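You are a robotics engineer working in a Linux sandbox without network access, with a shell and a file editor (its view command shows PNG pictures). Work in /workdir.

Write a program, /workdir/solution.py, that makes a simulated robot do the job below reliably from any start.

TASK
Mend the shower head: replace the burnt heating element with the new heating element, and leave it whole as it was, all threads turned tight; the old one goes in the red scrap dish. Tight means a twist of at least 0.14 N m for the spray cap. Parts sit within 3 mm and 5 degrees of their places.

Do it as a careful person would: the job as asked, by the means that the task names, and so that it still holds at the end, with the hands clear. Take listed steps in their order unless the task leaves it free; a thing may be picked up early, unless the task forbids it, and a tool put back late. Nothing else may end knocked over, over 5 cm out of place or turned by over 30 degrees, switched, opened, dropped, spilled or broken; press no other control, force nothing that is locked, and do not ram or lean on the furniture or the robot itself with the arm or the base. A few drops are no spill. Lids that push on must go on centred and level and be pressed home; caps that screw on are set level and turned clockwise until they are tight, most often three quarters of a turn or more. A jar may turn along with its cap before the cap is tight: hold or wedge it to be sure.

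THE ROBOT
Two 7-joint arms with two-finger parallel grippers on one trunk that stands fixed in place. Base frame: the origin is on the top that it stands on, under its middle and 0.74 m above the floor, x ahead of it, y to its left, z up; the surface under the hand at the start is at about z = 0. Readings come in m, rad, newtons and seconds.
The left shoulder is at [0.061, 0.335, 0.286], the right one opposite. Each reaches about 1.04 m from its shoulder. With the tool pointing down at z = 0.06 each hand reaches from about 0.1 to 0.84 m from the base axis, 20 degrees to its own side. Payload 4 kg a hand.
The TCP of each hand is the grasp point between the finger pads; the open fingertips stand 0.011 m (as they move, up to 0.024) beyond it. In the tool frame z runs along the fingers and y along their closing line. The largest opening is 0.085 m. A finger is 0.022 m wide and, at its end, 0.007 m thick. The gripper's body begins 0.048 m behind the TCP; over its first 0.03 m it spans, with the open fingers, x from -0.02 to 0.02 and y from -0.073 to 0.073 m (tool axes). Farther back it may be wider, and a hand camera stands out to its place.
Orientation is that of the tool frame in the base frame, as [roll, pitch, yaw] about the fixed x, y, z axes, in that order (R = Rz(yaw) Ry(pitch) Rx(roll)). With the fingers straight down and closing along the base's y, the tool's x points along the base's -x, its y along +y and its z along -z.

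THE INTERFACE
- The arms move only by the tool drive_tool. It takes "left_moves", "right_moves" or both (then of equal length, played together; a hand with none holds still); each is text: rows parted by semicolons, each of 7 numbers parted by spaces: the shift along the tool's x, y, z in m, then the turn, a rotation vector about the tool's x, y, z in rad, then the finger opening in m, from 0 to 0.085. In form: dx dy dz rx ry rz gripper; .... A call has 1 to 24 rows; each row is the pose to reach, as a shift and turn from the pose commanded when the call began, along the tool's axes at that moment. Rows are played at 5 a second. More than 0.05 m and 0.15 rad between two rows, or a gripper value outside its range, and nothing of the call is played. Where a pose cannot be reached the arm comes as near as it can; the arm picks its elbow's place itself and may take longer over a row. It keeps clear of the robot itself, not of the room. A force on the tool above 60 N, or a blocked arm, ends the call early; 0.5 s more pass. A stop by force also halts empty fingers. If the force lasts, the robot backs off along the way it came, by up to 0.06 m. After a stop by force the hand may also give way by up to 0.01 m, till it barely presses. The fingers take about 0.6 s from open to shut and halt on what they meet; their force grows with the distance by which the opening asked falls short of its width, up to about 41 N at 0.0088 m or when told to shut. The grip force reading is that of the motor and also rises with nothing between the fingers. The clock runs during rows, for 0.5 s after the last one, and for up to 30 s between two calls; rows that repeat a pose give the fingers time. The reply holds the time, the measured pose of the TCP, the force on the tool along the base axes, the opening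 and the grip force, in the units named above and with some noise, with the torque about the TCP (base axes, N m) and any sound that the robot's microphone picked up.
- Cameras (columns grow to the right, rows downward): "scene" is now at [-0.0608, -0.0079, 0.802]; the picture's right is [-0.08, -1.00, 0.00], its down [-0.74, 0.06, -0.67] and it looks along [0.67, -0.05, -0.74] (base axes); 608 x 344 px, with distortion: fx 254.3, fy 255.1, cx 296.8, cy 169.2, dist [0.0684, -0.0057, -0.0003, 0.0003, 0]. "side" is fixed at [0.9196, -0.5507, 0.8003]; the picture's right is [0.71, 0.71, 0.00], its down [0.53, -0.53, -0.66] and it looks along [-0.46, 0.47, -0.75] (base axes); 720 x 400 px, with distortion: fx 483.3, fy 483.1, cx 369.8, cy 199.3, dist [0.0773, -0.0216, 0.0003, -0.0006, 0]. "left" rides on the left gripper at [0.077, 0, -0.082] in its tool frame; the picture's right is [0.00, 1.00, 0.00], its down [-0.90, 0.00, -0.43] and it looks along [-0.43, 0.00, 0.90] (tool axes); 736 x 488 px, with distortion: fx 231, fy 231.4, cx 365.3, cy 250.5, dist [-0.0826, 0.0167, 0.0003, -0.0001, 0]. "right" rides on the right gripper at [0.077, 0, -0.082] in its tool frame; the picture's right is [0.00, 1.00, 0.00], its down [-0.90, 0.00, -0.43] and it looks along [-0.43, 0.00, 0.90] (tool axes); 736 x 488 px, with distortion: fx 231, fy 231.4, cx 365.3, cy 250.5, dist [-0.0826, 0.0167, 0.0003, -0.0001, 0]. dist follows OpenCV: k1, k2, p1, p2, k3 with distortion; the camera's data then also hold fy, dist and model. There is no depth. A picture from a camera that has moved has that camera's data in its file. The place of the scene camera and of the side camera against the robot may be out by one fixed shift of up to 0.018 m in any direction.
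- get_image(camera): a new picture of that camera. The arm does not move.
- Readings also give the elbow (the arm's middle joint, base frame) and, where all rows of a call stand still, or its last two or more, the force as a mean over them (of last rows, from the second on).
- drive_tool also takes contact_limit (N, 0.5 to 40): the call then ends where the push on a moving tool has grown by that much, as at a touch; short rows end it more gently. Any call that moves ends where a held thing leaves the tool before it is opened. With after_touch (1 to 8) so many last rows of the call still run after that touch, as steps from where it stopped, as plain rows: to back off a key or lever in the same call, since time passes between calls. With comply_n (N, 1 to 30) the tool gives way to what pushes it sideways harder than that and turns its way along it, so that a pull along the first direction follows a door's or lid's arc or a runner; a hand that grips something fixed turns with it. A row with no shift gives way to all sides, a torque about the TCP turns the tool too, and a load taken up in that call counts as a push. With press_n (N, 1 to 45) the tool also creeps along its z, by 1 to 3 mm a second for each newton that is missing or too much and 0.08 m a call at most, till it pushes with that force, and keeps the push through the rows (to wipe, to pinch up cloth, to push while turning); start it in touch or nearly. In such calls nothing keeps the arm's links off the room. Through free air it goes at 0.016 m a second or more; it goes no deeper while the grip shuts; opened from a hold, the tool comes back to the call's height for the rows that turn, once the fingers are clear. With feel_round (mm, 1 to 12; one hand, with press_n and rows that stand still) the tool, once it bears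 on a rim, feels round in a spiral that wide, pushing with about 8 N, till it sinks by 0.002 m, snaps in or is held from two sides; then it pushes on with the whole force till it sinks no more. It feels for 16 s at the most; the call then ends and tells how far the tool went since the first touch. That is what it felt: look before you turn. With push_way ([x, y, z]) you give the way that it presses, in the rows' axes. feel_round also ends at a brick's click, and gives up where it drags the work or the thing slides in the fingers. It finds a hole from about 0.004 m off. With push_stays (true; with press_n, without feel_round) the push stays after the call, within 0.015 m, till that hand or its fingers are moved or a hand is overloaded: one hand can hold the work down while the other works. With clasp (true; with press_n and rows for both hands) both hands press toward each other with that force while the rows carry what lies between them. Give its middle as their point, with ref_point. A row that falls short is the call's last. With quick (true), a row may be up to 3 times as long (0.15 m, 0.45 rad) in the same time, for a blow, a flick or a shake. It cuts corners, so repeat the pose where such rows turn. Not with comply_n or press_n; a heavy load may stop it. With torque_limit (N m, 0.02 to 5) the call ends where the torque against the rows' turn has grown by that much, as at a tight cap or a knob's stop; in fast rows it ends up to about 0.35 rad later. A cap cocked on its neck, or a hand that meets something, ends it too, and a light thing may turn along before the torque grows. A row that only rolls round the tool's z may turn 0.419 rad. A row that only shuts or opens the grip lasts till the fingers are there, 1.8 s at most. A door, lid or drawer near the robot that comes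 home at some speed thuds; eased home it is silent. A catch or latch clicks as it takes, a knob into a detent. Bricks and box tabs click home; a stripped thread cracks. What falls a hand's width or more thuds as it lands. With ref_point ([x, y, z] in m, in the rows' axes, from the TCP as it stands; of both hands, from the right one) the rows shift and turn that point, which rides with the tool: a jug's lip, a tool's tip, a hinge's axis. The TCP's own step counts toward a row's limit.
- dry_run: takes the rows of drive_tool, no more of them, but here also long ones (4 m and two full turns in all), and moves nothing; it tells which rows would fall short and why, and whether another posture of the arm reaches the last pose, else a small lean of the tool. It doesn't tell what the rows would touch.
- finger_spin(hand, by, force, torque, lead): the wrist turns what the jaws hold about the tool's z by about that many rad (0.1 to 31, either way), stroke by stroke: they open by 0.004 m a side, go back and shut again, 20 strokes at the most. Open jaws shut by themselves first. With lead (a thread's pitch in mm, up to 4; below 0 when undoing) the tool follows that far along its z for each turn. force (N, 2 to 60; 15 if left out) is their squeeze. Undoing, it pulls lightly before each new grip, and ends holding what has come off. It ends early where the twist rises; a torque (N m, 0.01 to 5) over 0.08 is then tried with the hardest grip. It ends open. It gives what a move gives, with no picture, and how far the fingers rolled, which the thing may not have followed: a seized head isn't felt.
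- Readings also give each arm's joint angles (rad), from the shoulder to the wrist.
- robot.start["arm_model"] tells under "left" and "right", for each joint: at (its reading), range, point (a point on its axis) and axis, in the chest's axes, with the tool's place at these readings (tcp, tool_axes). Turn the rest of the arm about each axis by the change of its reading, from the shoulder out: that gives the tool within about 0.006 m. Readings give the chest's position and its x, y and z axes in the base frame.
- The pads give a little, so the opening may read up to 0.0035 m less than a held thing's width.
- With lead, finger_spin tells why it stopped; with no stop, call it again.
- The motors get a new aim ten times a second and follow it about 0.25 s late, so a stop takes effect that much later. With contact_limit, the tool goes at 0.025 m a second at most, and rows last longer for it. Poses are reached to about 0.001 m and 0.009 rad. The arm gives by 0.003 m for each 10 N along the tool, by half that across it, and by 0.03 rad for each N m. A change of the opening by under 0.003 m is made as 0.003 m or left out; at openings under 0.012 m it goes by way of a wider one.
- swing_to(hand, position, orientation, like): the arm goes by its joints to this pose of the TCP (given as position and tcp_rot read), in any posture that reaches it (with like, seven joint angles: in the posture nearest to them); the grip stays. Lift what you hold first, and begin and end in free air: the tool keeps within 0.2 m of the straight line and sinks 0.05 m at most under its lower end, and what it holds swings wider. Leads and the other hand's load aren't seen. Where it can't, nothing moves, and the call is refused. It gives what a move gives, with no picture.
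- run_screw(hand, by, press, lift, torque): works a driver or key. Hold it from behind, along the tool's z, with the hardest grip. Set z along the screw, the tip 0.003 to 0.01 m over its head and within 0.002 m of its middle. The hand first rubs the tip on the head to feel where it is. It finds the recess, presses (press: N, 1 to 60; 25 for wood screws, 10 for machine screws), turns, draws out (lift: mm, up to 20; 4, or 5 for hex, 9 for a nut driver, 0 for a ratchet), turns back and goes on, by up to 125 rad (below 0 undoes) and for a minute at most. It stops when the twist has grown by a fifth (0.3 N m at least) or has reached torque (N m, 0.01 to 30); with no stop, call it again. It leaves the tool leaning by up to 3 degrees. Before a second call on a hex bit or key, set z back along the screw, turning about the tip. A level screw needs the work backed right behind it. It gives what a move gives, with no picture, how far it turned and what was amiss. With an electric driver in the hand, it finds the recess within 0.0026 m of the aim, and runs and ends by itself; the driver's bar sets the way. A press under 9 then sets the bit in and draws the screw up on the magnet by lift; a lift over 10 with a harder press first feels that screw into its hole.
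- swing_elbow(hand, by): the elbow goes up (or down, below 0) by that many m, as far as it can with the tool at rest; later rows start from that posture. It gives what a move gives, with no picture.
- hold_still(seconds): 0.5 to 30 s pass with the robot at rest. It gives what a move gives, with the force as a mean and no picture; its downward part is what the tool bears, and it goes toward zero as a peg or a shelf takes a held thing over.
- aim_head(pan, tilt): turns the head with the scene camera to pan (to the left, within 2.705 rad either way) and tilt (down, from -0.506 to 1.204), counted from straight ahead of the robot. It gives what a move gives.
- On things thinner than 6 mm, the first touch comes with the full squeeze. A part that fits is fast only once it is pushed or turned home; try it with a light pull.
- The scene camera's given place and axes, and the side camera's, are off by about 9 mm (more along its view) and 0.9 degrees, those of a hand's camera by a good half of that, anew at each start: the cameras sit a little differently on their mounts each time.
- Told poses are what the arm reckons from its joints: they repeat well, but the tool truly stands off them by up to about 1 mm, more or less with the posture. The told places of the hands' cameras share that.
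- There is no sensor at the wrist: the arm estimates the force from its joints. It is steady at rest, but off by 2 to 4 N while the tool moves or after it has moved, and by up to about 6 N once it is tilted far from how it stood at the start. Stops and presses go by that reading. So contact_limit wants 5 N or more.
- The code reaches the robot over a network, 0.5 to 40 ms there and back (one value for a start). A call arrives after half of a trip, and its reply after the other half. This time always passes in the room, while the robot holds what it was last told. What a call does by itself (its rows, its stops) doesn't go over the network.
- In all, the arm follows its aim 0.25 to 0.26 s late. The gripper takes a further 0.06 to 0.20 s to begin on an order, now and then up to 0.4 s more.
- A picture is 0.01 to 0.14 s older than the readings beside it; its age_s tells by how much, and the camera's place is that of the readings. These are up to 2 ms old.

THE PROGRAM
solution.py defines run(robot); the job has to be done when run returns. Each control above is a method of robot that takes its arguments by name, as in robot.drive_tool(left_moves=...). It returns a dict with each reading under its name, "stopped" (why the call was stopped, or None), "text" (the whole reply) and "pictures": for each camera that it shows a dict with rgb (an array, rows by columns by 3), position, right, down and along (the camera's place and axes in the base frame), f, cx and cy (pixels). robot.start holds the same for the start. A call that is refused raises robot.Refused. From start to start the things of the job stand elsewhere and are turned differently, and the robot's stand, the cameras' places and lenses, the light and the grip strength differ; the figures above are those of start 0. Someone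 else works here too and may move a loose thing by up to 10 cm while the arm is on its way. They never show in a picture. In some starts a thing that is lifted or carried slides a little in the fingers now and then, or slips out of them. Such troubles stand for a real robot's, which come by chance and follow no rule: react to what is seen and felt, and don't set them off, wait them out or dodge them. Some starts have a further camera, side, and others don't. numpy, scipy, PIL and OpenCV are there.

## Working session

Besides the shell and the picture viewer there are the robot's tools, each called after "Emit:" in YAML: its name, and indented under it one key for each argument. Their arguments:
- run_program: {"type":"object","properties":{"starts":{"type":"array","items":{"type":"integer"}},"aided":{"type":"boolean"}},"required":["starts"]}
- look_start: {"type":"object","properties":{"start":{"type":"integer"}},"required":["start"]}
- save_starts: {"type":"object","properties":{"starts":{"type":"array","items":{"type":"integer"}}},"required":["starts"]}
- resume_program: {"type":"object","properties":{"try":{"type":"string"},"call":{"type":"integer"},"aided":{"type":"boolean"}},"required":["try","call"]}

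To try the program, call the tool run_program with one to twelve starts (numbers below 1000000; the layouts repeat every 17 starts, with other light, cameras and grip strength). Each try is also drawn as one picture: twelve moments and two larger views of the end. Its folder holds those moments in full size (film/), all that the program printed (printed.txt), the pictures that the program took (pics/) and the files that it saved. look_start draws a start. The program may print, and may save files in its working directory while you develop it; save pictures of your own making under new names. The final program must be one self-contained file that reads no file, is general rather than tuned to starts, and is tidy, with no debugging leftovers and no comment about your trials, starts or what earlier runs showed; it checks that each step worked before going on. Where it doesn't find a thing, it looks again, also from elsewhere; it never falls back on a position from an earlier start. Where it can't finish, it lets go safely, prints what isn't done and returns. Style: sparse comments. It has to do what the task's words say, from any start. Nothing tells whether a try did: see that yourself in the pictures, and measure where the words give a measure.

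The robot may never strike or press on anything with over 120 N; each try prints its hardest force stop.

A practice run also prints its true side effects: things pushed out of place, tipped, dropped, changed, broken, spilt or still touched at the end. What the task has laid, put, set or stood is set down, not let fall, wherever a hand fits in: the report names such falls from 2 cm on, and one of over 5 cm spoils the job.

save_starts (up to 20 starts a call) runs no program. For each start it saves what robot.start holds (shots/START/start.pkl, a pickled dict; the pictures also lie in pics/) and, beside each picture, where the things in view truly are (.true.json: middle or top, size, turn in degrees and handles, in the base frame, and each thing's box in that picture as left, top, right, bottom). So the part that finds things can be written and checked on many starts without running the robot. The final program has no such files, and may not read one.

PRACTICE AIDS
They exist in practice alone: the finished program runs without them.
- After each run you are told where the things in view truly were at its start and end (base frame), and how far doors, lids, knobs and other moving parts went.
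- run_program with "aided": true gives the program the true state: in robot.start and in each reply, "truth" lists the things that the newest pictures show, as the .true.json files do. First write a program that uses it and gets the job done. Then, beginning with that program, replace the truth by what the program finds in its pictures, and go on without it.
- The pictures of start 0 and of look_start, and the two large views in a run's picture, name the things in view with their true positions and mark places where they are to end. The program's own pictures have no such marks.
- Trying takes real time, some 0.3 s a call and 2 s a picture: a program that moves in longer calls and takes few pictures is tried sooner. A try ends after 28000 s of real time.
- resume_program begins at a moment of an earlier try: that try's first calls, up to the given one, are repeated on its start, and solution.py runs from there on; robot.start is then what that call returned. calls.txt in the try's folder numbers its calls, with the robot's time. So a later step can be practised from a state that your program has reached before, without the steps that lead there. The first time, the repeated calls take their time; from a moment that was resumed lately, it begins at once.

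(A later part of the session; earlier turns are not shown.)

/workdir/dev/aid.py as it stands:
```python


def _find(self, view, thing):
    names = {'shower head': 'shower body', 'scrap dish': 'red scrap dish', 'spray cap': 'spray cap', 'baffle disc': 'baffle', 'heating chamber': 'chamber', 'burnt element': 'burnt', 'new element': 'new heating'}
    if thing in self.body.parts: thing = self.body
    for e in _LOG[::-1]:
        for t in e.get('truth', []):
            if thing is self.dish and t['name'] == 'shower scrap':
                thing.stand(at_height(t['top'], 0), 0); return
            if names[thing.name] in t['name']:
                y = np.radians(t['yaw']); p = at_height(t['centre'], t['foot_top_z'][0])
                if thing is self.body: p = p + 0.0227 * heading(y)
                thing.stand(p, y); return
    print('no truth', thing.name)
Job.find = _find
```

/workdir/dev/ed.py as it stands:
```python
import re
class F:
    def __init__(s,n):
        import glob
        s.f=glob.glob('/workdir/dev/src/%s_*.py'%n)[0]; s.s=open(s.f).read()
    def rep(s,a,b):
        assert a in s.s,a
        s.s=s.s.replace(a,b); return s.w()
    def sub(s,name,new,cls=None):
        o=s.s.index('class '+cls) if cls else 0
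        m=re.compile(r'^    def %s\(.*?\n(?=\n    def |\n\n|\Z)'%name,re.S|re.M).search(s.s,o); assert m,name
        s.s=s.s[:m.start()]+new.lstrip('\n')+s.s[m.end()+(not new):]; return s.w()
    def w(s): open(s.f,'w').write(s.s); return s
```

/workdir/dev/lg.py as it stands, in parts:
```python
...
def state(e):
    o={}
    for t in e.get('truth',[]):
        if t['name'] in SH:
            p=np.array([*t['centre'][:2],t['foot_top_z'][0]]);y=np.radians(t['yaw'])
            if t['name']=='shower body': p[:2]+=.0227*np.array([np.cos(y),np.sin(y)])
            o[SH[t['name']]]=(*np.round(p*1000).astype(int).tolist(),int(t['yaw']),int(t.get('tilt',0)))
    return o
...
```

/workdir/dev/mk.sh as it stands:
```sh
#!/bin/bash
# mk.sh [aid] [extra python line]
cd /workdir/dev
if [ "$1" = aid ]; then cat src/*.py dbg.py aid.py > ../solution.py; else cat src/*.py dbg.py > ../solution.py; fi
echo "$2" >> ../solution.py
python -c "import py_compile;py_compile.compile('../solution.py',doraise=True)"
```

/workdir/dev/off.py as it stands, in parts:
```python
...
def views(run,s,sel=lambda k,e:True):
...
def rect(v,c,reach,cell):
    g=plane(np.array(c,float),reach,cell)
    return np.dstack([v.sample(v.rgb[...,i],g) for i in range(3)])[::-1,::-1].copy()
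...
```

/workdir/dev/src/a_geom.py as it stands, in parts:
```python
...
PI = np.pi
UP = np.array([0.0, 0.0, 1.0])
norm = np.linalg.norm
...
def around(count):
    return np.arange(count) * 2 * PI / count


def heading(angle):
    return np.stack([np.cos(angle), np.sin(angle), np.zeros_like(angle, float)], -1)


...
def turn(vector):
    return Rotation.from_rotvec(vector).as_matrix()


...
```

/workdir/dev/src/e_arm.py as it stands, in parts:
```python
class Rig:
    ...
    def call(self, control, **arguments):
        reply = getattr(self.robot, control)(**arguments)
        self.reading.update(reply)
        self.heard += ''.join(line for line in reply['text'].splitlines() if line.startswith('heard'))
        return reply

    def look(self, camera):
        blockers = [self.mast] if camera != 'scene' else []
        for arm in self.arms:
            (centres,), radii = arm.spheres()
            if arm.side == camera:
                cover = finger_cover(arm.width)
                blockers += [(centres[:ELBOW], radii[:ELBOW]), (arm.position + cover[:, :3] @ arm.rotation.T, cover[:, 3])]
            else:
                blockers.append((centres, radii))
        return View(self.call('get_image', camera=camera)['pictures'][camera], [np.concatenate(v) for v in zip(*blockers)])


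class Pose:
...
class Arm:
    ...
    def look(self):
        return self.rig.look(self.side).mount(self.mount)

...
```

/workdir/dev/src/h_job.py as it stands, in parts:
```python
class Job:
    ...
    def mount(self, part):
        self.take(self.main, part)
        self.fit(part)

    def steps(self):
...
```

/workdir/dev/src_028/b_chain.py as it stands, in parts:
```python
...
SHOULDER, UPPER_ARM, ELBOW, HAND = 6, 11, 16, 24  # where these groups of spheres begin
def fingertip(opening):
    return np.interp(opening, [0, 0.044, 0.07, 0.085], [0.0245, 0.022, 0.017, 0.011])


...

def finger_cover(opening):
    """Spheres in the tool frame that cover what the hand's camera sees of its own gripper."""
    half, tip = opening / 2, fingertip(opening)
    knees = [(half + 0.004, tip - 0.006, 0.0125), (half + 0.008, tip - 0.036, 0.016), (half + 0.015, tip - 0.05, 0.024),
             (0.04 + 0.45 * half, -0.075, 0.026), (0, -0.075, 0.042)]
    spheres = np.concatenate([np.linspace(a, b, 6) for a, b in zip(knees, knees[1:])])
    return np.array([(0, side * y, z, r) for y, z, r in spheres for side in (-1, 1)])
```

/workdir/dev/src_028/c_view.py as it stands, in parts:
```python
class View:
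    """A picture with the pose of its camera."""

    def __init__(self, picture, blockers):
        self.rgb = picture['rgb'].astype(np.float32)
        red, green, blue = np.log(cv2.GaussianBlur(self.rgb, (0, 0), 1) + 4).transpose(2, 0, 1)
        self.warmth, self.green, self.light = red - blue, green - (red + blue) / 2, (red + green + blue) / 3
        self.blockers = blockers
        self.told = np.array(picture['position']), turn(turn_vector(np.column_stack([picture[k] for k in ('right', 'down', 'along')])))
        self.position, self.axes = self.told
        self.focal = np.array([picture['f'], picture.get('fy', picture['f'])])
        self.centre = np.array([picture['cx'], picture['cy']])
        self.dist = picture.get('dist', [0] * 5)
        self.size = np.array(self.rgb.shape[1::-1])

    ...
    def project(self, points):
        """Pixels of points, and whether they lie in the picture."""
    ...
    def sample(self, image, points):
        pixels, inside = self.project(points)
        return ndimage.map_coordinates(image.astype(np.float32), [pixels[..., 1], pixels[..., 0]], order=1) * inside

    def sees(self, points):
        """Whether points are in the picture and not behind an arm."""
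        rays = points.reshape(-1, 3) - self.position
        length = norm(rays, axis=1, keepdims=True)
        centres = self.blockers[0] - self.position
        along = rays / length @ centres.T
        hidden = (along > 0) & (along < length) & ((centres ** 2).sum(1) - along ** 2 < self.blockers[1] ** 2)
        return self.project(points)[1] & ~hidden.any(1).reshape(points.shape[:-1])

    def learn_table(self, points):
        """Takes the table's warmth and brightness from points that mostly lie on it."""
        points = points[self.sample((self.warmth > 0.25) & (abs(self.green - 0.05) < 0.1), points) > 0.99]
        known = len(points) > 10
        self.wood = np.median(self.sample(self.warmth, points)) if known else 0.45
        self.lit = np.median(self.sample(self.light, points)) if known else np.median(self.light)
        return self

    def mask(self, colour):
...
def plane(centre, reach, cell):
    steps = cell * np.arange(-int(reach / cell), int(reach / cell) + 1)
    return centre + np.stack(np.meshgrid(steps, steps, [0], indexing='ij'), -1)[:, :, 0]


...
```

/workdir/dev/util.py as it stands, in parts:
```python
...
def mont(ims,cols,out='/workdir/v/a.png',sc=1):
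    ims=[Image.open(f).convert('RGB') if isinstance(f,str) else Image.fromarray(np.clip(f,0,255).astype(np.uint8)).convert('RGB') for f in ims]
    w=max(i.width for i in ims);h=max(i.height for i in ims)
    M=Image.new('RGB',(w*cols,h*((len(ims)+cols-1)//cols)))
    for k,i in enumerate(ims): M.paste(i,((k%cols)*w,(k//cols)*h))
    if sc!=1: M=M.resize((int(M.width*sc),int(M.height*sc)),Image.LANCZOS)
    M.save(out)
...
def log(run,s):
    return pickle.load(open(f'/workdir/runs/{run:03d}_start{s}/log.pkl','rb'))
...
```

```bash
cd /workdir/dev; python lg.py 30 5 120 160 pull | grep -v "settle\|look" | cut -c1-140; python lg.py 30 49 120 170 pull | grep -v "settle\|look" | cut -c1-140;  python lg.py 30 49 222 240 | grep -v "settle\|look" | cut -c1-140; python lg.py 30 5 246 262 | grep -v "settle\|look" | cut -c1-140
```

```text
124 205 pull/hold_down/grip l 525.2 194.9 75.1 y-0 w61.6 F-1,-2,1   
125 206 pull/hold_down/grip r 180.2 -637.6 600.3 y-69 w85.3 F1,2,1   
126 212 hold_down/go/swing l 486.9 86.7 141.0 y90 w61.6 F-1,-1,1   
127 213 hold_down/go/move l 486.0 58.6 129.7 y91 w61.6 F-2,-0,-0   
129 218 hold_down/go/swing r 486.3 -5.8 114.5 y-90 w85.3 F1,2,-1   
131 219 pull/hold_down/move r 486.0 28.6 88.1 y-90 w85.3 F0,3,-1   
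132 221 pull/hold_down/move r 486.2 28.2 80.0 y-90 w85.3 F1,2,0  STOP 
133 223 remove/pull/hold_down r 486.5 28.5 79.5 y-90 w85.7 F-6,-6,40 T0.19  
135 224 pull/close_on/move l 485.7 58.5 130.1 y90 w61.6 F-2,-1,-1   
137 227 pull/close_on/grip l 485.9 59.5 89.9 y90 w43.6 F0,-1,1   B(486,60,0,28,0) H(487,59,36,28,0)
139 228 remove/pull/move l 486.0 59.5 89.9 y90 w43.6 F1,1,-1   
140 229 remove/pull/move l 486.0 59.6 89.9 y90 w43.6 F2,1,-5   B(487,60,0,28,0)
141 230 remove/pull/move l 486.0 59.7 90.0 y90 w43.6 F3,0,-9   
142 230 remove/pull/move l 486.0 59.8 90.0 y90 w43.6 F4,-0,-12   H(487,60,36,28,0)
143 231 remove/pull/move l 485.9 59.9 90.0 y90 w43.6 F5,-1,-16   
144 232 remove/pull/move l 485.9 60.6 90.1 y90 w43.6 F5,-1,-19   B(486,61,0,28,0) H(486,60,36,28,0)
145 233 remove/pull/move l 485.8 60.7 90.2 y90 w43.6 F4,-1,-22   H(486,61,36,28,0)
146 235 remove/pull/move l 486.9 59.3 103.8 y90 w43.6 F-2,-2,-0   B(486,62,0,28,0) H(487,59,50,28,0)
147 237 remove/pull/move l 486.6 58.2 151.2 y90 w43.6 F-1,-0,-2   H(487,58,97,28,0)
148 239 remove/pull/move r 485.9 29.3 80.1 y-90 w85.3 F0,3,0   B(485,61,0,29,0)
149 240 remove/pull/move r 486.3 -6.9 115.3 y-90 w85.3 F2,3,-2   
150 245 pull/go/swing r 179.2 -637.1 599.7 y-69 w85.3 F1,1,-1   
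158 257 pull/hold_down/grip l 374.9 -209.4 99.1 y90 w31.7 F-1,-0,0   
159 258 pull/hold_down/grip r 179.7 -637.2 599.4 y-69 w85.3 F1,1,-1   
160 263 hold_down/go/swing l 486.4 58.7 129.9 y28 w31.7 F0,-0,0   
138 233 pull/hold_down/grip r 269.9 -105.3 74.9 y-165 w61.4 F1,0,-2   
139 234 pull/hold_down/grip l 179.4 637.0 599.5 y69 w85.1 F-0,2,-2   
140 236 hold_down/go/swing r 308.3 -47.4 138.0 y-156 w61.4 F0,0,-3   
141 238 hold_down/go/swing r 344.6 16.4 129.5 y-165 w61.4 F0,0,-2   
143 242 hold_down/go/swing l 401.7 31.7 119.6 y15 w85.1 F-1,0,-2   
145 244 pull/hold_down/move l 371.8 23.7 89.1 y15 w85.1 F-0,1,-1   
146 246 pull/hold_down/move l 371.7 23.7 80.4 y15 w85.1 F-2,1,-1  STOP 
147 248 remove/pull/hold_down l 371.7 23.4 79.6 y15 w85.5 F-7,8,39 T0.04  B(345,17,0,108,0) H(345,17,36,108,0)
149 249 pull/close_on/move r 344.7 16.4 129.9 y-165 w61.4 F-0,0,-2   
155 255 pull/close_on/grip r 345.3 17.1 90.7 y-165 w44.0 F2,0,1   
157 256 remove/pull/move r 345.3 17.0 90.8 y-165 w44.0 F2,1,-5   
158 256 remove/pull/move r 345.3 17.0 90.8 y-165 w44.0 F3,2,-11   
159 257 remove/pull/move r 345.4 16.8 90.8 y-165 w44.0 F4,2,-16   B(346,17,0,108,0) H(345,16,36,108,0)
160 258 remove/pull/move r 345.5 16.1 90.8 y-165 w44.0 F4,3,-20   B(346,16,0,108,0) H(346,16,36,108,0)
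161 259 remove/pull/move r 345.3 15.6 90.8 y-165 w44.0 F7,2,-24   H(345,15,36,108,0)
162 260 remove/pull/move r 345.1 17.1 102.5 y-165 w44.0 F1,1,-3   B(346,15,0,108,0) H(345,17,48,108,0)
163 262 remove/pull/move r 345.3 16.4 150.4 y-165 w44.0 F2,2,-3   H(345,16,96,108,0)
164 264 remove/pull/move l 371.1 23.3 84.3 y14 w85.1 F-1,0,-3   B(345,15,0,109,0) H(345,16,95,108,0)
165 264 remove/pull/move l 401.8 32.4 120.9 y15 w85.1 F-1,0,-2   
166 269 pull/go/swing l 179.1 637.8 600.4 y69 w85.1 F0,1,-2   
226 344 mount/fit/move r 345.5 17.0 95.8 y109 w14.1 F1,1,-1  STOP N(346,16,42,109,1)
227 361 mount/fit r 346.6 13.9 90.8 y108 w14.1 F4,2,7 T-0.12  B(347,14,0,109,0) N(347,14,37,108,1)
228 363 mount/fit/press r 346.4 14.1 89.5 y109 w14.1 F3,2,8 T-0.08  B(347,13,0,109,0) N(347,14,36,109,0)
229 364 fit/press/move r 346.3 14.0 89.5 y109 w14.1 F3,2,4   
230 365 fit/release/grip r 346.2 13.8 89.4 y109 w31.8 F2,1,-3   N(346,14,36,109,0)
231 366 fit/release/move r 344.5 12.6 131.1 y109 w31.8 F2,1,-1   
233 368 mount/take/grip r 344.5 12.6 130.8 y109 w62.2 F2,1,-1   
234 372 approach/go/swing r 356.1 -225.7 94.2 y150 w62.2 F1,2,-2   
236 373 take/close_on/move r 330.6 -210.4 93.8 y150 w61.4 F3,0,-1   
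246 365 fit/release/grip l 487.3 60.8 91.2 y33 w61.6 F-2,-0,1   
247 366 fit/release/move l 486.5 61.3 130.9 y33 w61.6 F-2,0,3   
249 367 mount/fit/grip l 486.5 61.3 130.6 y33 w20.5 F-2,0,3   
255 373 mount/fit/move l 486.8 60.7 108.2 y33 w20.5 F-0,-1,2  STOP 
256 375 mount/fit/press l 488.3 59.8 107.7 y33 w18.4 F-5,3,30 T0.07  B(489,59,0,30,0) N(489,59,36,30,0) H(490,59,37,29,0)
257 376 mount/fit/press l 489.4 59.2 106.5 y33 w18.0 F-7,4,38 T0.08  B(491,58,0,30,0) N(490,58,36,30,0) H(491,58,36,29,0)
258 377 fit/press/move l 489.3 59.3 106.7 y33 w17.6 F-2,1,19   H(490,58,36,29,0)
259 378 mount/fit/move l 484.1 61.7 132.7 y33 w20.2 F-0,-1,-0  STOP B(488,60,0,30,0) N(488,60,36,30,0) H(488,60,36,30,0)
260 379 mount/fit/grip l 484.1 61.7 132.7 y33 w62.3 F0,-1,0   
```

```bash
cd /workdir/dev
cat > t12.py <<'E'
from off import *
V=views(30,5,lambda k,e:'calibrate' in e['who'])
v=V[4]
a=rect(v,[.557,.008,.094],.07,.0002)
V2=views(30,5,lambda k,e:'fit' in e['who'] or 'mount' in e['who'])
ims=[a]
for v in V2[:4]:
    ims.append(cv2.resize(v.rgb[100:333,250:483],None,fx=3,fy=3,interpolation=cv2.INTER_CUBIC))
v=views(30,5,lambda k,e:'hold_down' in e['who'])[2]
ims.append(cv2.resize(v.rgb[100:450,190:540],None,fx=2,fy=2,interpolation=cv2.INTER_CUBIC))
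mont(ims,3,sc=.85)
E
python t12.py
```

```text
(no output)
```

View /workdir/v/a.png

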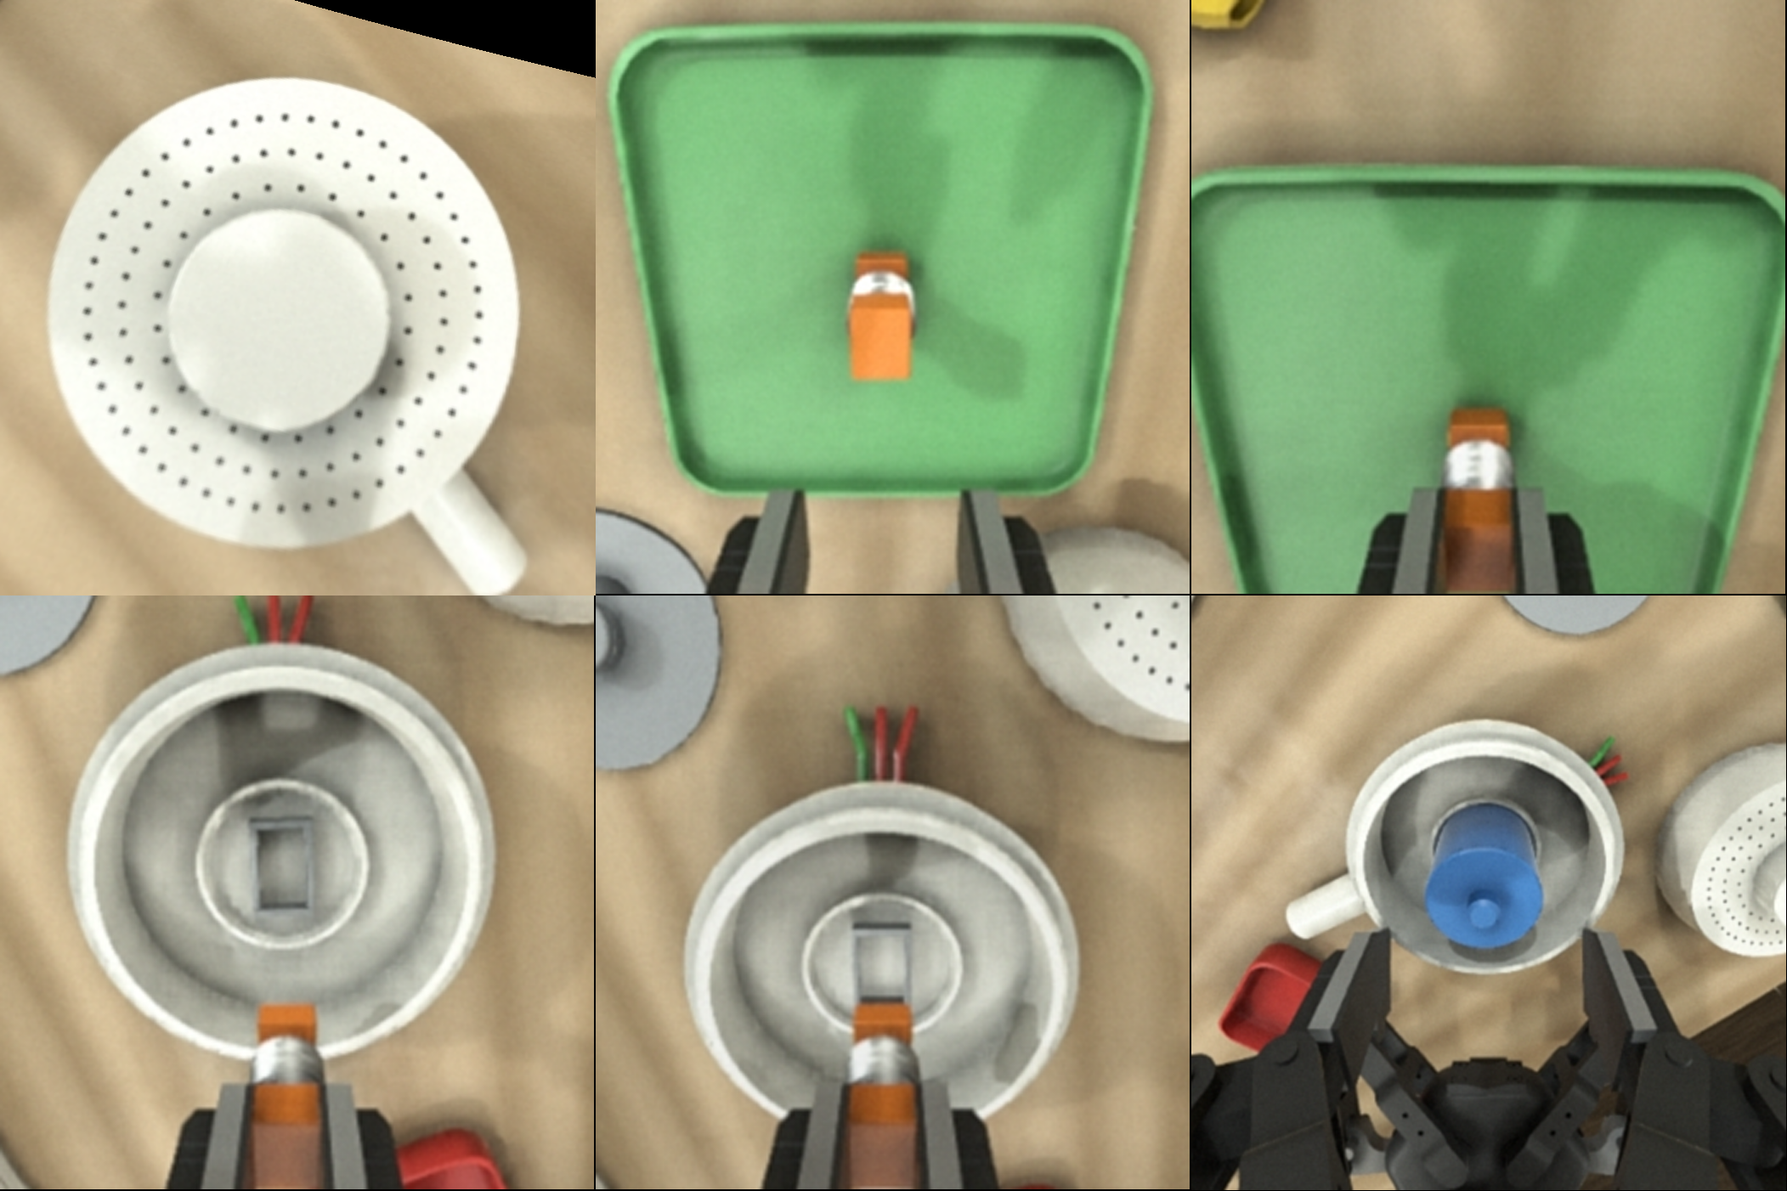

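```bash
cd /workdir/dev; cat > t13.py <<'E'
from off import *
from lg import state
def dots(v):
    g=np.log(v.rgb.mean(2)+4)
    d=cv2.GaussianBlur(g,(0,0),2.2)-cv2.GaussianBlur(g,(0,0),0.9)
    f=cv2.GaussianBlur(g,(0,0),0.9)
    ring=np.zeros((9,9),np.uint8);cv2.circle(ring,(4,4),3,1)
    r,c=np.nonzero((d==cv2.dilate(d,np.ones((5,5))))[1:-1,1:-1]&(cv2.erode(f,ring)-f>0.05)[1:-1,1:-1]);r+=1;c+=1
    sub=lambda a,b,m:0.5*(a-b)/(a+b-2*m)
    return np.column_stack([c+sub(d[r,c-1],d[r,c+1],d[r,c]),r+sub(d[r-1,c],d[r+1,c],d[r,c])])
def back(v,px,z):
    K=np.array([[v.focal[0],0,v.centre[0]],[0,v.focal[1],v.centre[1]],[0,0,1]])
    n=cv2.undistortPoints(px[:,None].astype(float),K,np.array(v.dist,float))[:,0]
    ray=np.c_[n,np.ones(len(n))]@v.axes.T
    return v.position+ray*((z-v.position[2])/ray[:,2:])
RR=np.array([.030,.0385,.047])
for run,s in [(30,5),(30,49),(28,1),(28,3),(28,4),(28,6),(28,7),(28,8),(28,16),(27,34),(27,36),(27,44)]:
    V=views(run,s,lambda k,e:'calibrate' in e['who']);c0=np.array(state(V[0].e)['C'][:2])/1000
    D=[]
    for v in V:
        px=dots(v);best=(-9,)
        for z in np.arange(.082,.107,.004):
            p=back(v,px,z)[:,:2];p=p[norm(p-c0,axis=1)<.08];g=plane(np.r_[c0,0],.02,.001).reshape(-1,3)[:,:2];r=cdist(g,p)
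            sc=(np.cos(2*PI*(r-RR[1])/.0085)*(abs(r-RR[1])<.0127)).sum(1);best=max(best,(sc.max(),z,*g[sc.argmax()]))
        r=norm(back(v,px,best[1])[:,:2]-best[2:],axis=1);k=abs(r[:,None]-RR).argmin(1);ok=abs(r-RR[k])<.0015
        D.append((px[ok],k[ok]))
    def res(x,free=False):
        return np.concatenate([norm(back(v.mount(x[:6]),px,.094)[:,:2]-x[6:8],axis=1)-x[8:11][k] for v,(px,k) in zip(V,D)])*1000
    o=least_squares(res,np.r_[np.zeros(6),c0,RR],x_scale=.001,loss='soft_l1',f_scale=.3);x=o.x
    per=[]
    for v,(px,k) in zip(V,D):
        q=least_squares(lambda y:1000*(norm(back(v,px,y[2])[:,:2]-y[:2],axis=1)-x[8:11][k]),np.r_[x[6:8],.094],x_scale=.001);per.append(np.r_[(q.x-np.r_[x[6:8],.094])*1000,q.fun.std()])
    print(s,[len(d[1]) for d in D],'mount',(x[:6]*1000).round(1),'c',((x[6:8]-c0)*1000).round(1),'R',(x[8:]*1000).round(2),'rms %.2f'%o.fun.std(),'per',abs(np.array(per)).max(0).round(2))
E
python t13.py
```

```text
5 [100, 108, 104, 104, 108, 94] mount [ 1.5 -5.8  1.6 -9.3  1.3  0.7] c [-0.7  0.7] R [28.9  36.89 44.87] rms 0.14 per [0.25 0.21 0.4  0.09]
49 [101, 107, 108, 108, 108, 96] mount [  5.2   1.9  -1.1  -2.9   5.5 -11. ] c [-0.1  0.7] R [29.01 37.   45.  ] rms 0.11 per [0.04 0.03 0.22 0.14]
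1 [101, 108, 107, 108, 108, 96] mount [ 1.7  3.7 -2.5  3.5  4.2 -4.1] c [-0.9 -0.2] R [28.91 36.88 44.86] rms 0.10 per [0.09 0.09 0.15 0.11]
3 [100, 105, 105, 104, 108, 95] mount [-2.  -0.5 -9.1 -0.7  7.  -7.3] c [0.2 0.1] R [29.06 37.1  45.13] rms 0.12 per [0.16 0.14 0.45 0.1 ]
4 [101, 108, 108, 108, 108, 97] mount [-0.2  5.7  7.7 -2.8  5.3 -8.5] c [ 0.  -0.4] R [28.98 36.97 44.96] rms 0.12 per [0.37 0.06 0.33 0.1 ]
6 [99, 105, 106, 105, 108, 95] mount [-2.4  0.9  1.8  7.1 -3.8 10.5] c [0.4 0.5] R [28.94 36.94 44.94] rms 0.11 per [0.14 0.1  0.21 0.09]
7 [100, 108, 105, 105, 108, 95] mount [ 3.  -3.6  2.4 10.7 -0.1 -3.9] c [0.4 0.4] R [28.94 36.92 44.91] rms 0.10 per [0.17 0.05 0.28 0.1 ]
8 [62, 72, 73, 79, 89, 69] mount [-5.9  4.  -7.8  6.5 -1.   4. ] c [-1.   0.7] R [28.91 36.8  44.64] rms 2.68 per [15.12  2.4  24.04  0.69]
16 [100, 108, 104, 104, 108, 94] mount [ 6.9 -5.9 -0.5 -6.  -2.8  5.3] c [0.3 0.3] R [29.   37.01 45.02] rms 0.10 per [0.16 0.07 0.33 0.1 ]
34 [101, 108, 108, 108, 108, 96] mount [ 4.4  2.3 -2.2 -3.1 15.2 -1.9] c [0.2 0.1] R [28.98 36.96 44.95] rms 0.11 per [0.13 0.08 0.13 0.14]
36 [101, 106, 107, 106, 108, 94] mount [-1.   0.5  4.4 -9.2 11.2 -4.2] c [ 0.4 -0.2] R [28.96 36.94 44.94] rms 0.11 per [0.13 0.07 0.27 0.13]
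44 [101, 108, 107, 106, 108, 95] mount [-0.9 -0.1  3.5  2.  20.  -1.7] c [0.9 0.2] R [29.04 37.04 45.05] rms 0.11 per [0.17 0.13 0.23 0.11]
```

```bash
cd /workdir/dev; cat > x.py <<'E'
from ed import F
c=F('c')
c.rep('''    def sample(self, image, points):''','''    def on_plane(self, pixels, position, rotation):
        """Where the rays of pixels meet the x-y plane of a frame, in that frame."""
        flat = cv2.undistortPoints(((pixels - self.centre) / self.focal)[:, None], np.eye(3), self.dist)[:, 0]
        rays = np.column_stack([flat, np.ones(len(flat))]) @ self.axes.T @ rotation
        eye = (self.position - position) @ rotation
        return (eye - rays * eye[2] / np.minimum(rays[:, 2:], -1e-3))[:, :2]

    @cached_property
    def dots(self):
        """Pixels of small spots that are darker than all that is round them."""
        grey = np.log(self.rgb.mean(2) + 4)
        fine = cv2.GaussianBlur(grey, (0, 0), 0.9)
        depth = cv2.GaussianBlur(grey, (0, 0), 2.2) - fine
        lone = cv2.erode(fine, cv2.circle(np.zeros((7, 7), np.uint8), (3, 3), 3, 1)) - fine > 0.05
        rows, columns = np.argwhere((lone & (depth == cv2.dilate(depth, np.ones((5, 5)))))[1:-1, 1:-1]).T + 1
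        before, after = (np.array([depth[rows, columns + k], depth[rows + k, columns]]) for k in (-1, 1))
        return np.r_[([columns, rows] + (before - after) / (before + after - 2 * depth[rows, columns] - 1e-9) / 2).T, [[0, 0]]]

    def sample(self, image, points):''')
c.rep("self.dist = picture.get('dist', [0] * 5)","self.dist = np.array(picture.get('dist', [0] * 5), float)")
F('a').rep("from functools import partial","from functools import cached_property, partial")
E
python x.py; cat > cal.py <<'E'
from off import *
from lg import state
import os
RR=np.array([.029,.037,.045]);I=np.eye(3)
def mount_of(run,s):
    f=f'/workdir/runs/{run:03d}_start{s}/mount.npy'
    if os.path.exists(f): return np.load(f)
    V=views(run,s,lambda k,e:'calibrate' in e['who']);c0=np.array(state(V[0].e)['C'][:2])/1000
    D=[]
    for v in V:
        px=v.dots;best=(-9,)
        for z in np.arange(.082,.107,.004):
            p=v.on_plane(px,z*UP,I);p=p[norm(p-c0,axis=1)<.08];g=plane(np.r_[c0,0],.02,.001).reshape(-1,3)[:,:2];r=cdist(g,p)
            sc=(np.cos(2*PI*(r-RR[1])/.008)*(abs(r-RR[1])<.012)).sum(1);best=max(best,(sc.max(),z,*g[sc.argmax()]))
        r=norm(v.on_plane(px,best[1]*UP,I)-best[2:],axis=1);k=abs(r[:,None]-RR).argmin(1);ok=abs(r-RR[k])<.0015
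        D.append((px[ok],k[ok]))
    def res(x):
        return np.concatenate([norm(v.mount(x[:6]).on_plane(px,np.r_[x[6:8],.094],I),axis=1)-RR[k] for v,(px,k) in zip(V,D)])*1000
    o=least_squares(res,np.r_[np.zeros(6),c0],x_scale=.001,loss='soft_l1',f_scale=.3)
    print(run,s,(o.x[:6]*1000).round(1),o.fun.std());np.save(f,o.x);return o.x
def cviews(run,s,sel=lambda k,e:True):
    m=mount_of(run,s);V=views(run,s,lambda k,e:'survey' not in e['who'] and ('calibrate' in e['who'] or sel(k,e)));side=V[0].e['args']['camera']
    return [v.mount(m[:6]) for v in V if v.e['args']['camera']==side and sel(v.k,v.e)]
RUNS=[(30,5),(30,49),(28,1),(28,3),(28,4),(28,6),(28,7),(28,8),(28,16),(27,34),(27,36),(27,44)]
E
cat > t14.py <<'E'
from cal import *
# average rectified pictures of the body in its own frame, at several heights
Z=[.014,.02,.026,.032,.038,.043,.056,.065];acc=np.zeros((len(Z),261,561,4))
for run,s in RUNS:
    for v in cviews(run,s,lambda k,e:'locate' in e['who'] or 'fit' in e['who']):
        st=state(v.e)
        if 'B' not in st: continue
        b=st['B'];c=np.array([b[0],b[1],0])/1000
        if norm((v.position-c)[:2])>.13 or any(n in st and norm(np.subtract(st[n][:2],b[:2]))<100 for n in 'CDH'): continue
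        R=turn(np.radians(b[3])*UP)
        for i,z in enumerate(Z):
            g=np.stack(np.meshgrid(np.arange(-130,131)*.0005,np.arange(-280,281)*.0005,[z],indexing='ij'),-1)[:,:,0][...,[1,0,2]]@R.T+c
            w=v.sees(g[::4,::4]);w=cv2.resize(w*1.,(561,261))
            acc[i]+=np.dstack([v.sample(v.rgb[...,j],g)*w for j in range(3)]+[w])
ims=[]
for a,z in zip(acc,Z):
    a=np.ascontiguousarray(a[...,:3]/(a[...,3:]+1e-6)*1.3).clip(0,255).astype(np.uint8);a[::20,::20]=0;a[10::20,::20]=(0,0,255);cv2.putText(a,str(z),(2,14),0,.5,(0,0,0));ims.append(a)
mont(ims,2,sc=1.5)
E
python t14.py
```

```text
30 5 [  1.6  -5.9   1.3 -10.    1.3   0.5] 0.15419518373238073
30 49 [  5.2   1.9  -1.1  -2.9   5.5 -11. ] 0.10874478032523585
28 1 [ 1.7  3.6 -2.9  2.7  4.2 -4.1] 0.12027315243160419
28 3 [-1.9 -0.4 -8.7  0.2  7.  -7.3] 0.13100682419605392
28 4 [-0.2  5.7  7.6 -2.9  5.3 -8.5] 0.12210610825387758
28 6 [-2.4  0.8  1.6  6.8 -3.8 10.5] 0.11553657080746413
28 7 [ 3.  -3.6  2.2 10.1 -0.1 -3.9] 0.11100900888985485
28 8 [ -5.5   2.3 -10.   -5.9  -2.6   0.5] 0.12362580973720216
28 16 [ 6.9 -5.9 -0.4 -6.  -2.8  5.3] 0.09950044033984605
27 34 [ 4.4  2.3 -2.3 -3.4 15.1 -2. ] 0.1144575124521328
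27 36 [-1.   0.5  4.3 -9.5 11.3 -4.2] 0.109305436111396
27 44 [-0.9 -0.1  3.6  2.3 20.  -1.7] 0.11631070736454834
```

View /workdir/v/a.png

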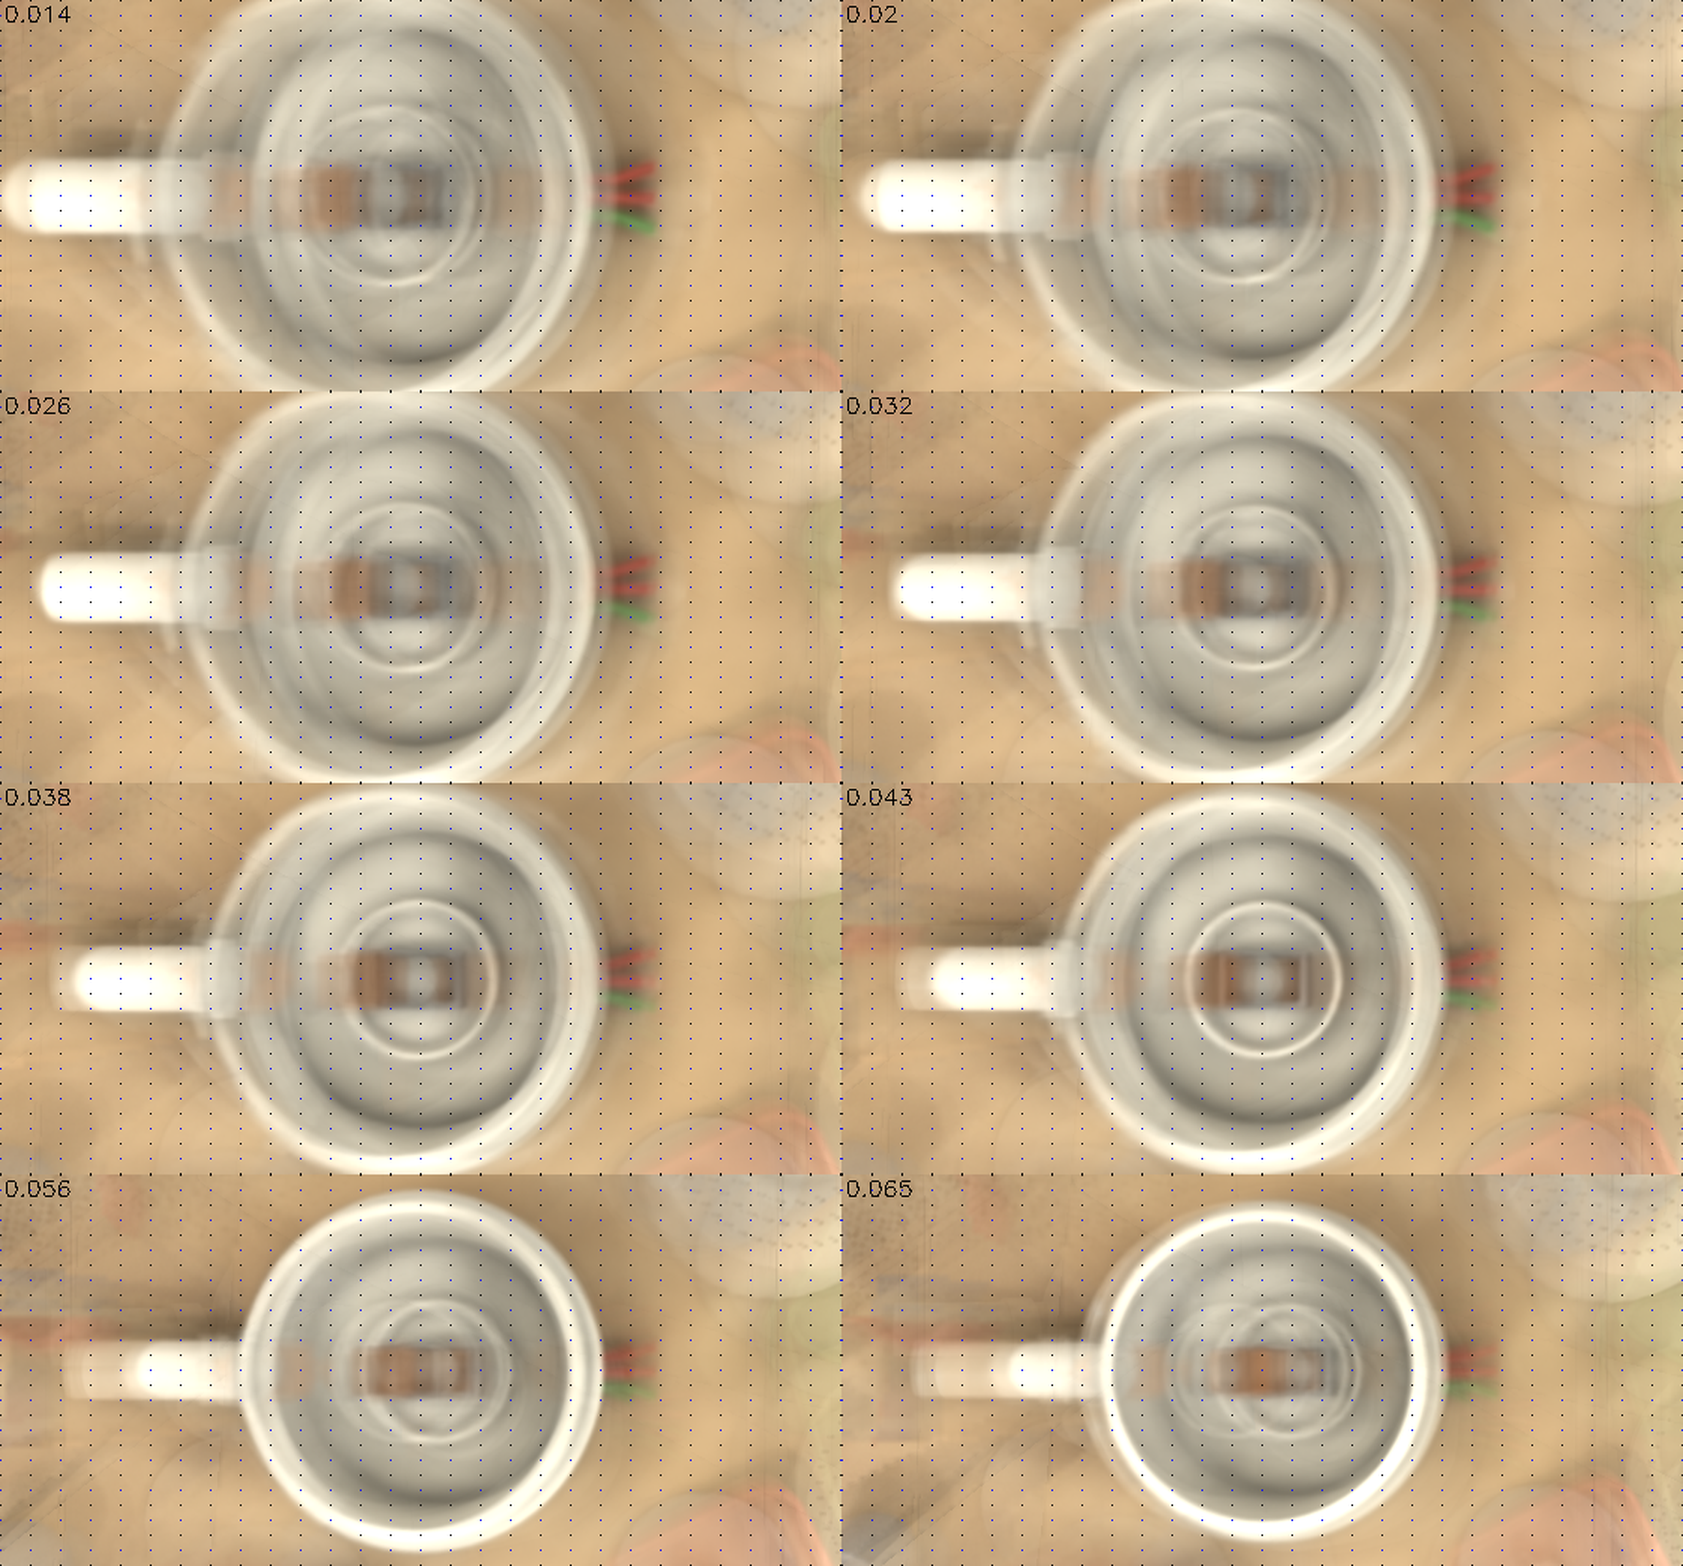

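```bash
cd /workdir/dev; cat > src/c_visage.py <<'E'


class Solid:
    """A convex piece of a thing; in `channel` it exceeds its surroundings by about `contrast`."""

    def __init__(self, points, channel=None, contrast=0.0, flat=False):
        self.points, self.channel, self.contrast, self.flat = np.array(points), channel, contrast, flat

    def moved(self, position, rotation=np.eye(3), shown=True):
        return Solid(position + self.points @ rotation.T, self.channel if shown else None, self.contrast, self.flat)

    def contour(self, view):
        """Corners of its outline in space and in the picture, with the sides that start there."""
        pixels = view.project(self.points)[0]
        order = cv2.convexHull(pixels.astype(np.float32), returnPoints=False)[:, 0]
        return self.points[order], pixels[order], pixels[np.roll(order, -1)] - pixels[order]

    def covers(self, view, pixels, margin):
        _, corners, sides = self.contour(view)
        normals = sides[:, ::-1] * [1, -1] / (norm(sides, axis=1, keepdims=True) + 1e-9)
        return (pixels @ normals.T - (corners * normals).sum(1)).max(-1) < margin * (len(corners) > 2)


def cylinder(radius, *heights):
    return np.concatenate([radius * heading(around(48)) + z * UP for z in heights])


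def box(xs, ys, zs):
    return np.array(list(product(xs, ys, zs)))


def visible_edges(view, solids):
    """Points along the outlines that show, their normals in the picture, and their solids."""
    found = []
    depth = [norm(solid.points.mean(0) - view.position) for solid in solids]
    for solid, own in zip(solids, depth):
        if solid.channel:
            corners, _, sides = solid.contour(view)
            lengths = norm(sides, axis=1) + 1e-9
            along = np.linspace(0, lengths.sum(), int(min(lengths.sum() / 2, 90)) + 2)[1:-1]
            share, side = np.modf(np.interp(along, np.r_[0, lengths.cumsum()], np.arange(len(sides) + 1)))
            side = side.astype(int)
            points = corners[side] + share[:, None] * (np.roll(corners, -1, 0) - corners)[side]
            pixels, shown = view.project(points)[0], view.sees(points)
            for other, distance in zip(solids, depth):
                if other is not solid and not other.flat and (distance < own or other.channel == solid.channel):
                    shown &= ~other.covers(view, pixels, 1)
            found.append((points[shown], (sides[:, ::-1] * [1, -1] / lengths[:, None])[side[shown]], solid))
    return found


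def edge_marks(view, points, normals, solid, reach):
    """For each quarter pixel across an outline, how clearly an edge of the right kind lies there."""
    pixels = view.project(points)[0][:, None] + normals[:, None] * np.arange(-reach - 5, reach + 6)[:, None] / 4
    profile = ndimage.map_coordinates(getattr(view, solid.channel), [pixels[..., 1], pixels[..., 0]], order=1, mode='nearest')
    step = ndimage.gaussian_filter1d(profile[:, :-10] - profile[:, 10:], 2) / solid.contrast
    return (step == ndimage.maximum_filter1d(step, 9)) * np.tanh((step - 0.2).clip(0))


def match_outline(view, solids, pose, freedoms, rounds=(1, 0.3, 0.1), bias=0.01):
    """The pose at which the outline best meets the picture's edges, and the share that does.

    Each row of `freedoms` is the largest shift and turn to try.
    """
    steps = np.stack(np.meshgrid(*[np.linspace(-1, 1, 13)] * len(freedoms)), -1).reshape(-1, len(freedoms))
    total, share = 0, 0
    for scale in rounds:
        edges = [edge for edge in visible_edges(view, [s.moved(pose.position, pose.rotation) for s in solids]) if len(edge[0])]
        if sum(len(edge[0]) for edge in edges) < 12:
            return pose, 0
        points, normals = (np.concatenate([edge[k] for edge in edges]) for k in (0, 1))
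        nudged = points + 0.01 * (freedoms[:, None, :3] + np.cross(freedoms[:, None, 3:], points - pose.position))
        rates = 400 * scale * ((view.project(nudged)[0] - view.project(points)[0]) * normals).sum(2)
        reach, blur = int(abs(rates).sum(0).max()) + 12, max(3.5, 0.06 * norm(rates, axis=0).max())
        marks = np.concatenate([edge_marks(view, *edge, reach) for edge in edges])
        marks = (2.5 * blur * ndimage.gaussian_filter1d(marks, blur)).clip(0, 1)
        shares = marks[np.arange(len(points)), (steps @ rates + reach + 0.5).astype(int)].mean(1)
        best = (shares - bias * norm(total + scale * steps, axis=1) ** 2).argmax()
        total, share = total + scale * steps[best], shares[best]
        motion = scale * steps[best] @ freedoms
        pose = Pose(pose.position + motion[:3], turn(motion[3:]) @ pose.rotation)
    return pose, share
E
cat > x.py <<'E'
from ed import F
import re
e=F('e'); m=re.search(r'class Pose:.*?\n\n\n',e.s,re.S); e.rep(m.group(0),'')
a=F('a'); a.s+='\n\n'+m.group(0).rstrip('\n')+'\n'; a.w()
b=F('b'); b.s=b.s[:b.s.index('def finger_cover')]+'''def gripper_solids(opening):
    """What a hand's camera sees of its own gripper, in the tool frame."""
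    half, tip = opening / 2, fingertip(opening)
    sections = [box((-x, x), ys, [z]) for x, ys, z in (
        (0.011, (half, half + 0.007), tip), (0.0135, (half, half + 0.016), tip - 0.014), (0.0135, (half, half + 0.02), tip - 0.034),
        (0.019, (half + 0.002, half + 0.032), tip - 0.042), (0.02, (0, 0.045 + 0.6 * half), -0.075))]
    pieces = [np.r_[a, b] * [1, side, 1] for a, b in zip(sections, sections[1:]) for side in (-1, 1)]
    return [Solid(points) for points in pieces + [box((-0.02, 0.025), (-0.03, 0.03), (-0.075, -0.09))]]
'''; b.w()
e.sub('look','''
    def look(self, camera):
        spheres, solids, mount = [self.mast] if camera != 'scene' else [], [], np.zeros(6)
        for arm in self.arms:
            (centres,), radii = arm.spheres()
            if arm.side == camera:
                centres, radii, mount = centres[:ELBOW], radii[:ELBOW], arm.mount
                solids = [solid.moved(arm.position, arm.rotation) for solid in gripper_solids(arm.width)]
            spheres.append((centres, radii))
        picture = self.call('get_image', camera=camera)['pictures'][camera]
        return View(picture, [np.concatenate(v) for v in zip(*spheres)], solids).mount(mount)
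''')
e.rep("self.rig.look(self.side).mount(self.mount)","self.rig.look(self.side)")
c=F('c')
c.rep("def __init__(self, picture, blockers):","def __init__(self, picture, spheres, solids):")
c.rep('''    """A picture with the pose of its camera."""''','''    """A picture with the pose of its camera, and the spheres and solids that block its sight."""''')
c.rep("        self.blockers = blockers\n","        self.red = red - green\n        self.spheres, self.solids = spheres, solids\n")
c.sub('sees','''
    def sees(self, points):
        """Whether points are in the picture and not behind an arm or its load."""
        rays = points.reshape(-1, 3) - self.position
        length = norm(rays, axis=1, keepdims=True)
        centres = self.spheres[0] - self.position
        along = rays / length @ centres.T
        hidden = (along > 0) & (along < length) & ((centres ** 2).sum(1) - along ** 2 < self.spheres[1] ** 2)
        return (self.sample(self.clear, points) > 0.99) & ~hidden.any(1).reshape(points.shape[:-1])

    @cached_property
    def clear(self):
        clear = np.ones(self.light.shape, np.uint8)
        for solid in self.solids:
            cv2.fillConvexPoly(clear, solid.contour(self)[1].round().astype(np.int32), 0)
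        return cv2.erode(clear, np.ones((3, 3))).astype(np.float32)
''')
c.rep("image.astype(np.float32), [","np.asarray(image, np.float32), [")
E
mv src/c_visage.py src/cz_match.py; python x.py; ls src; cat > t15.py <<'E'
from cal import *
ims=[]
for v in cviews(30,5)[::3]:
    a=v.rgb.copy()*1.3;m=v.clear>0;a[m^ndimage.binary_erosion(m)]=(0,255,255);ims.append(a[200:,100:640])
mont(ims[:12],3)
E
python t15.py
```

```text
a_geom.py
b_chain.py
c_view.py
cz_match.py
d_space.py
e_arm.py
f_things.py
h_job.py
```

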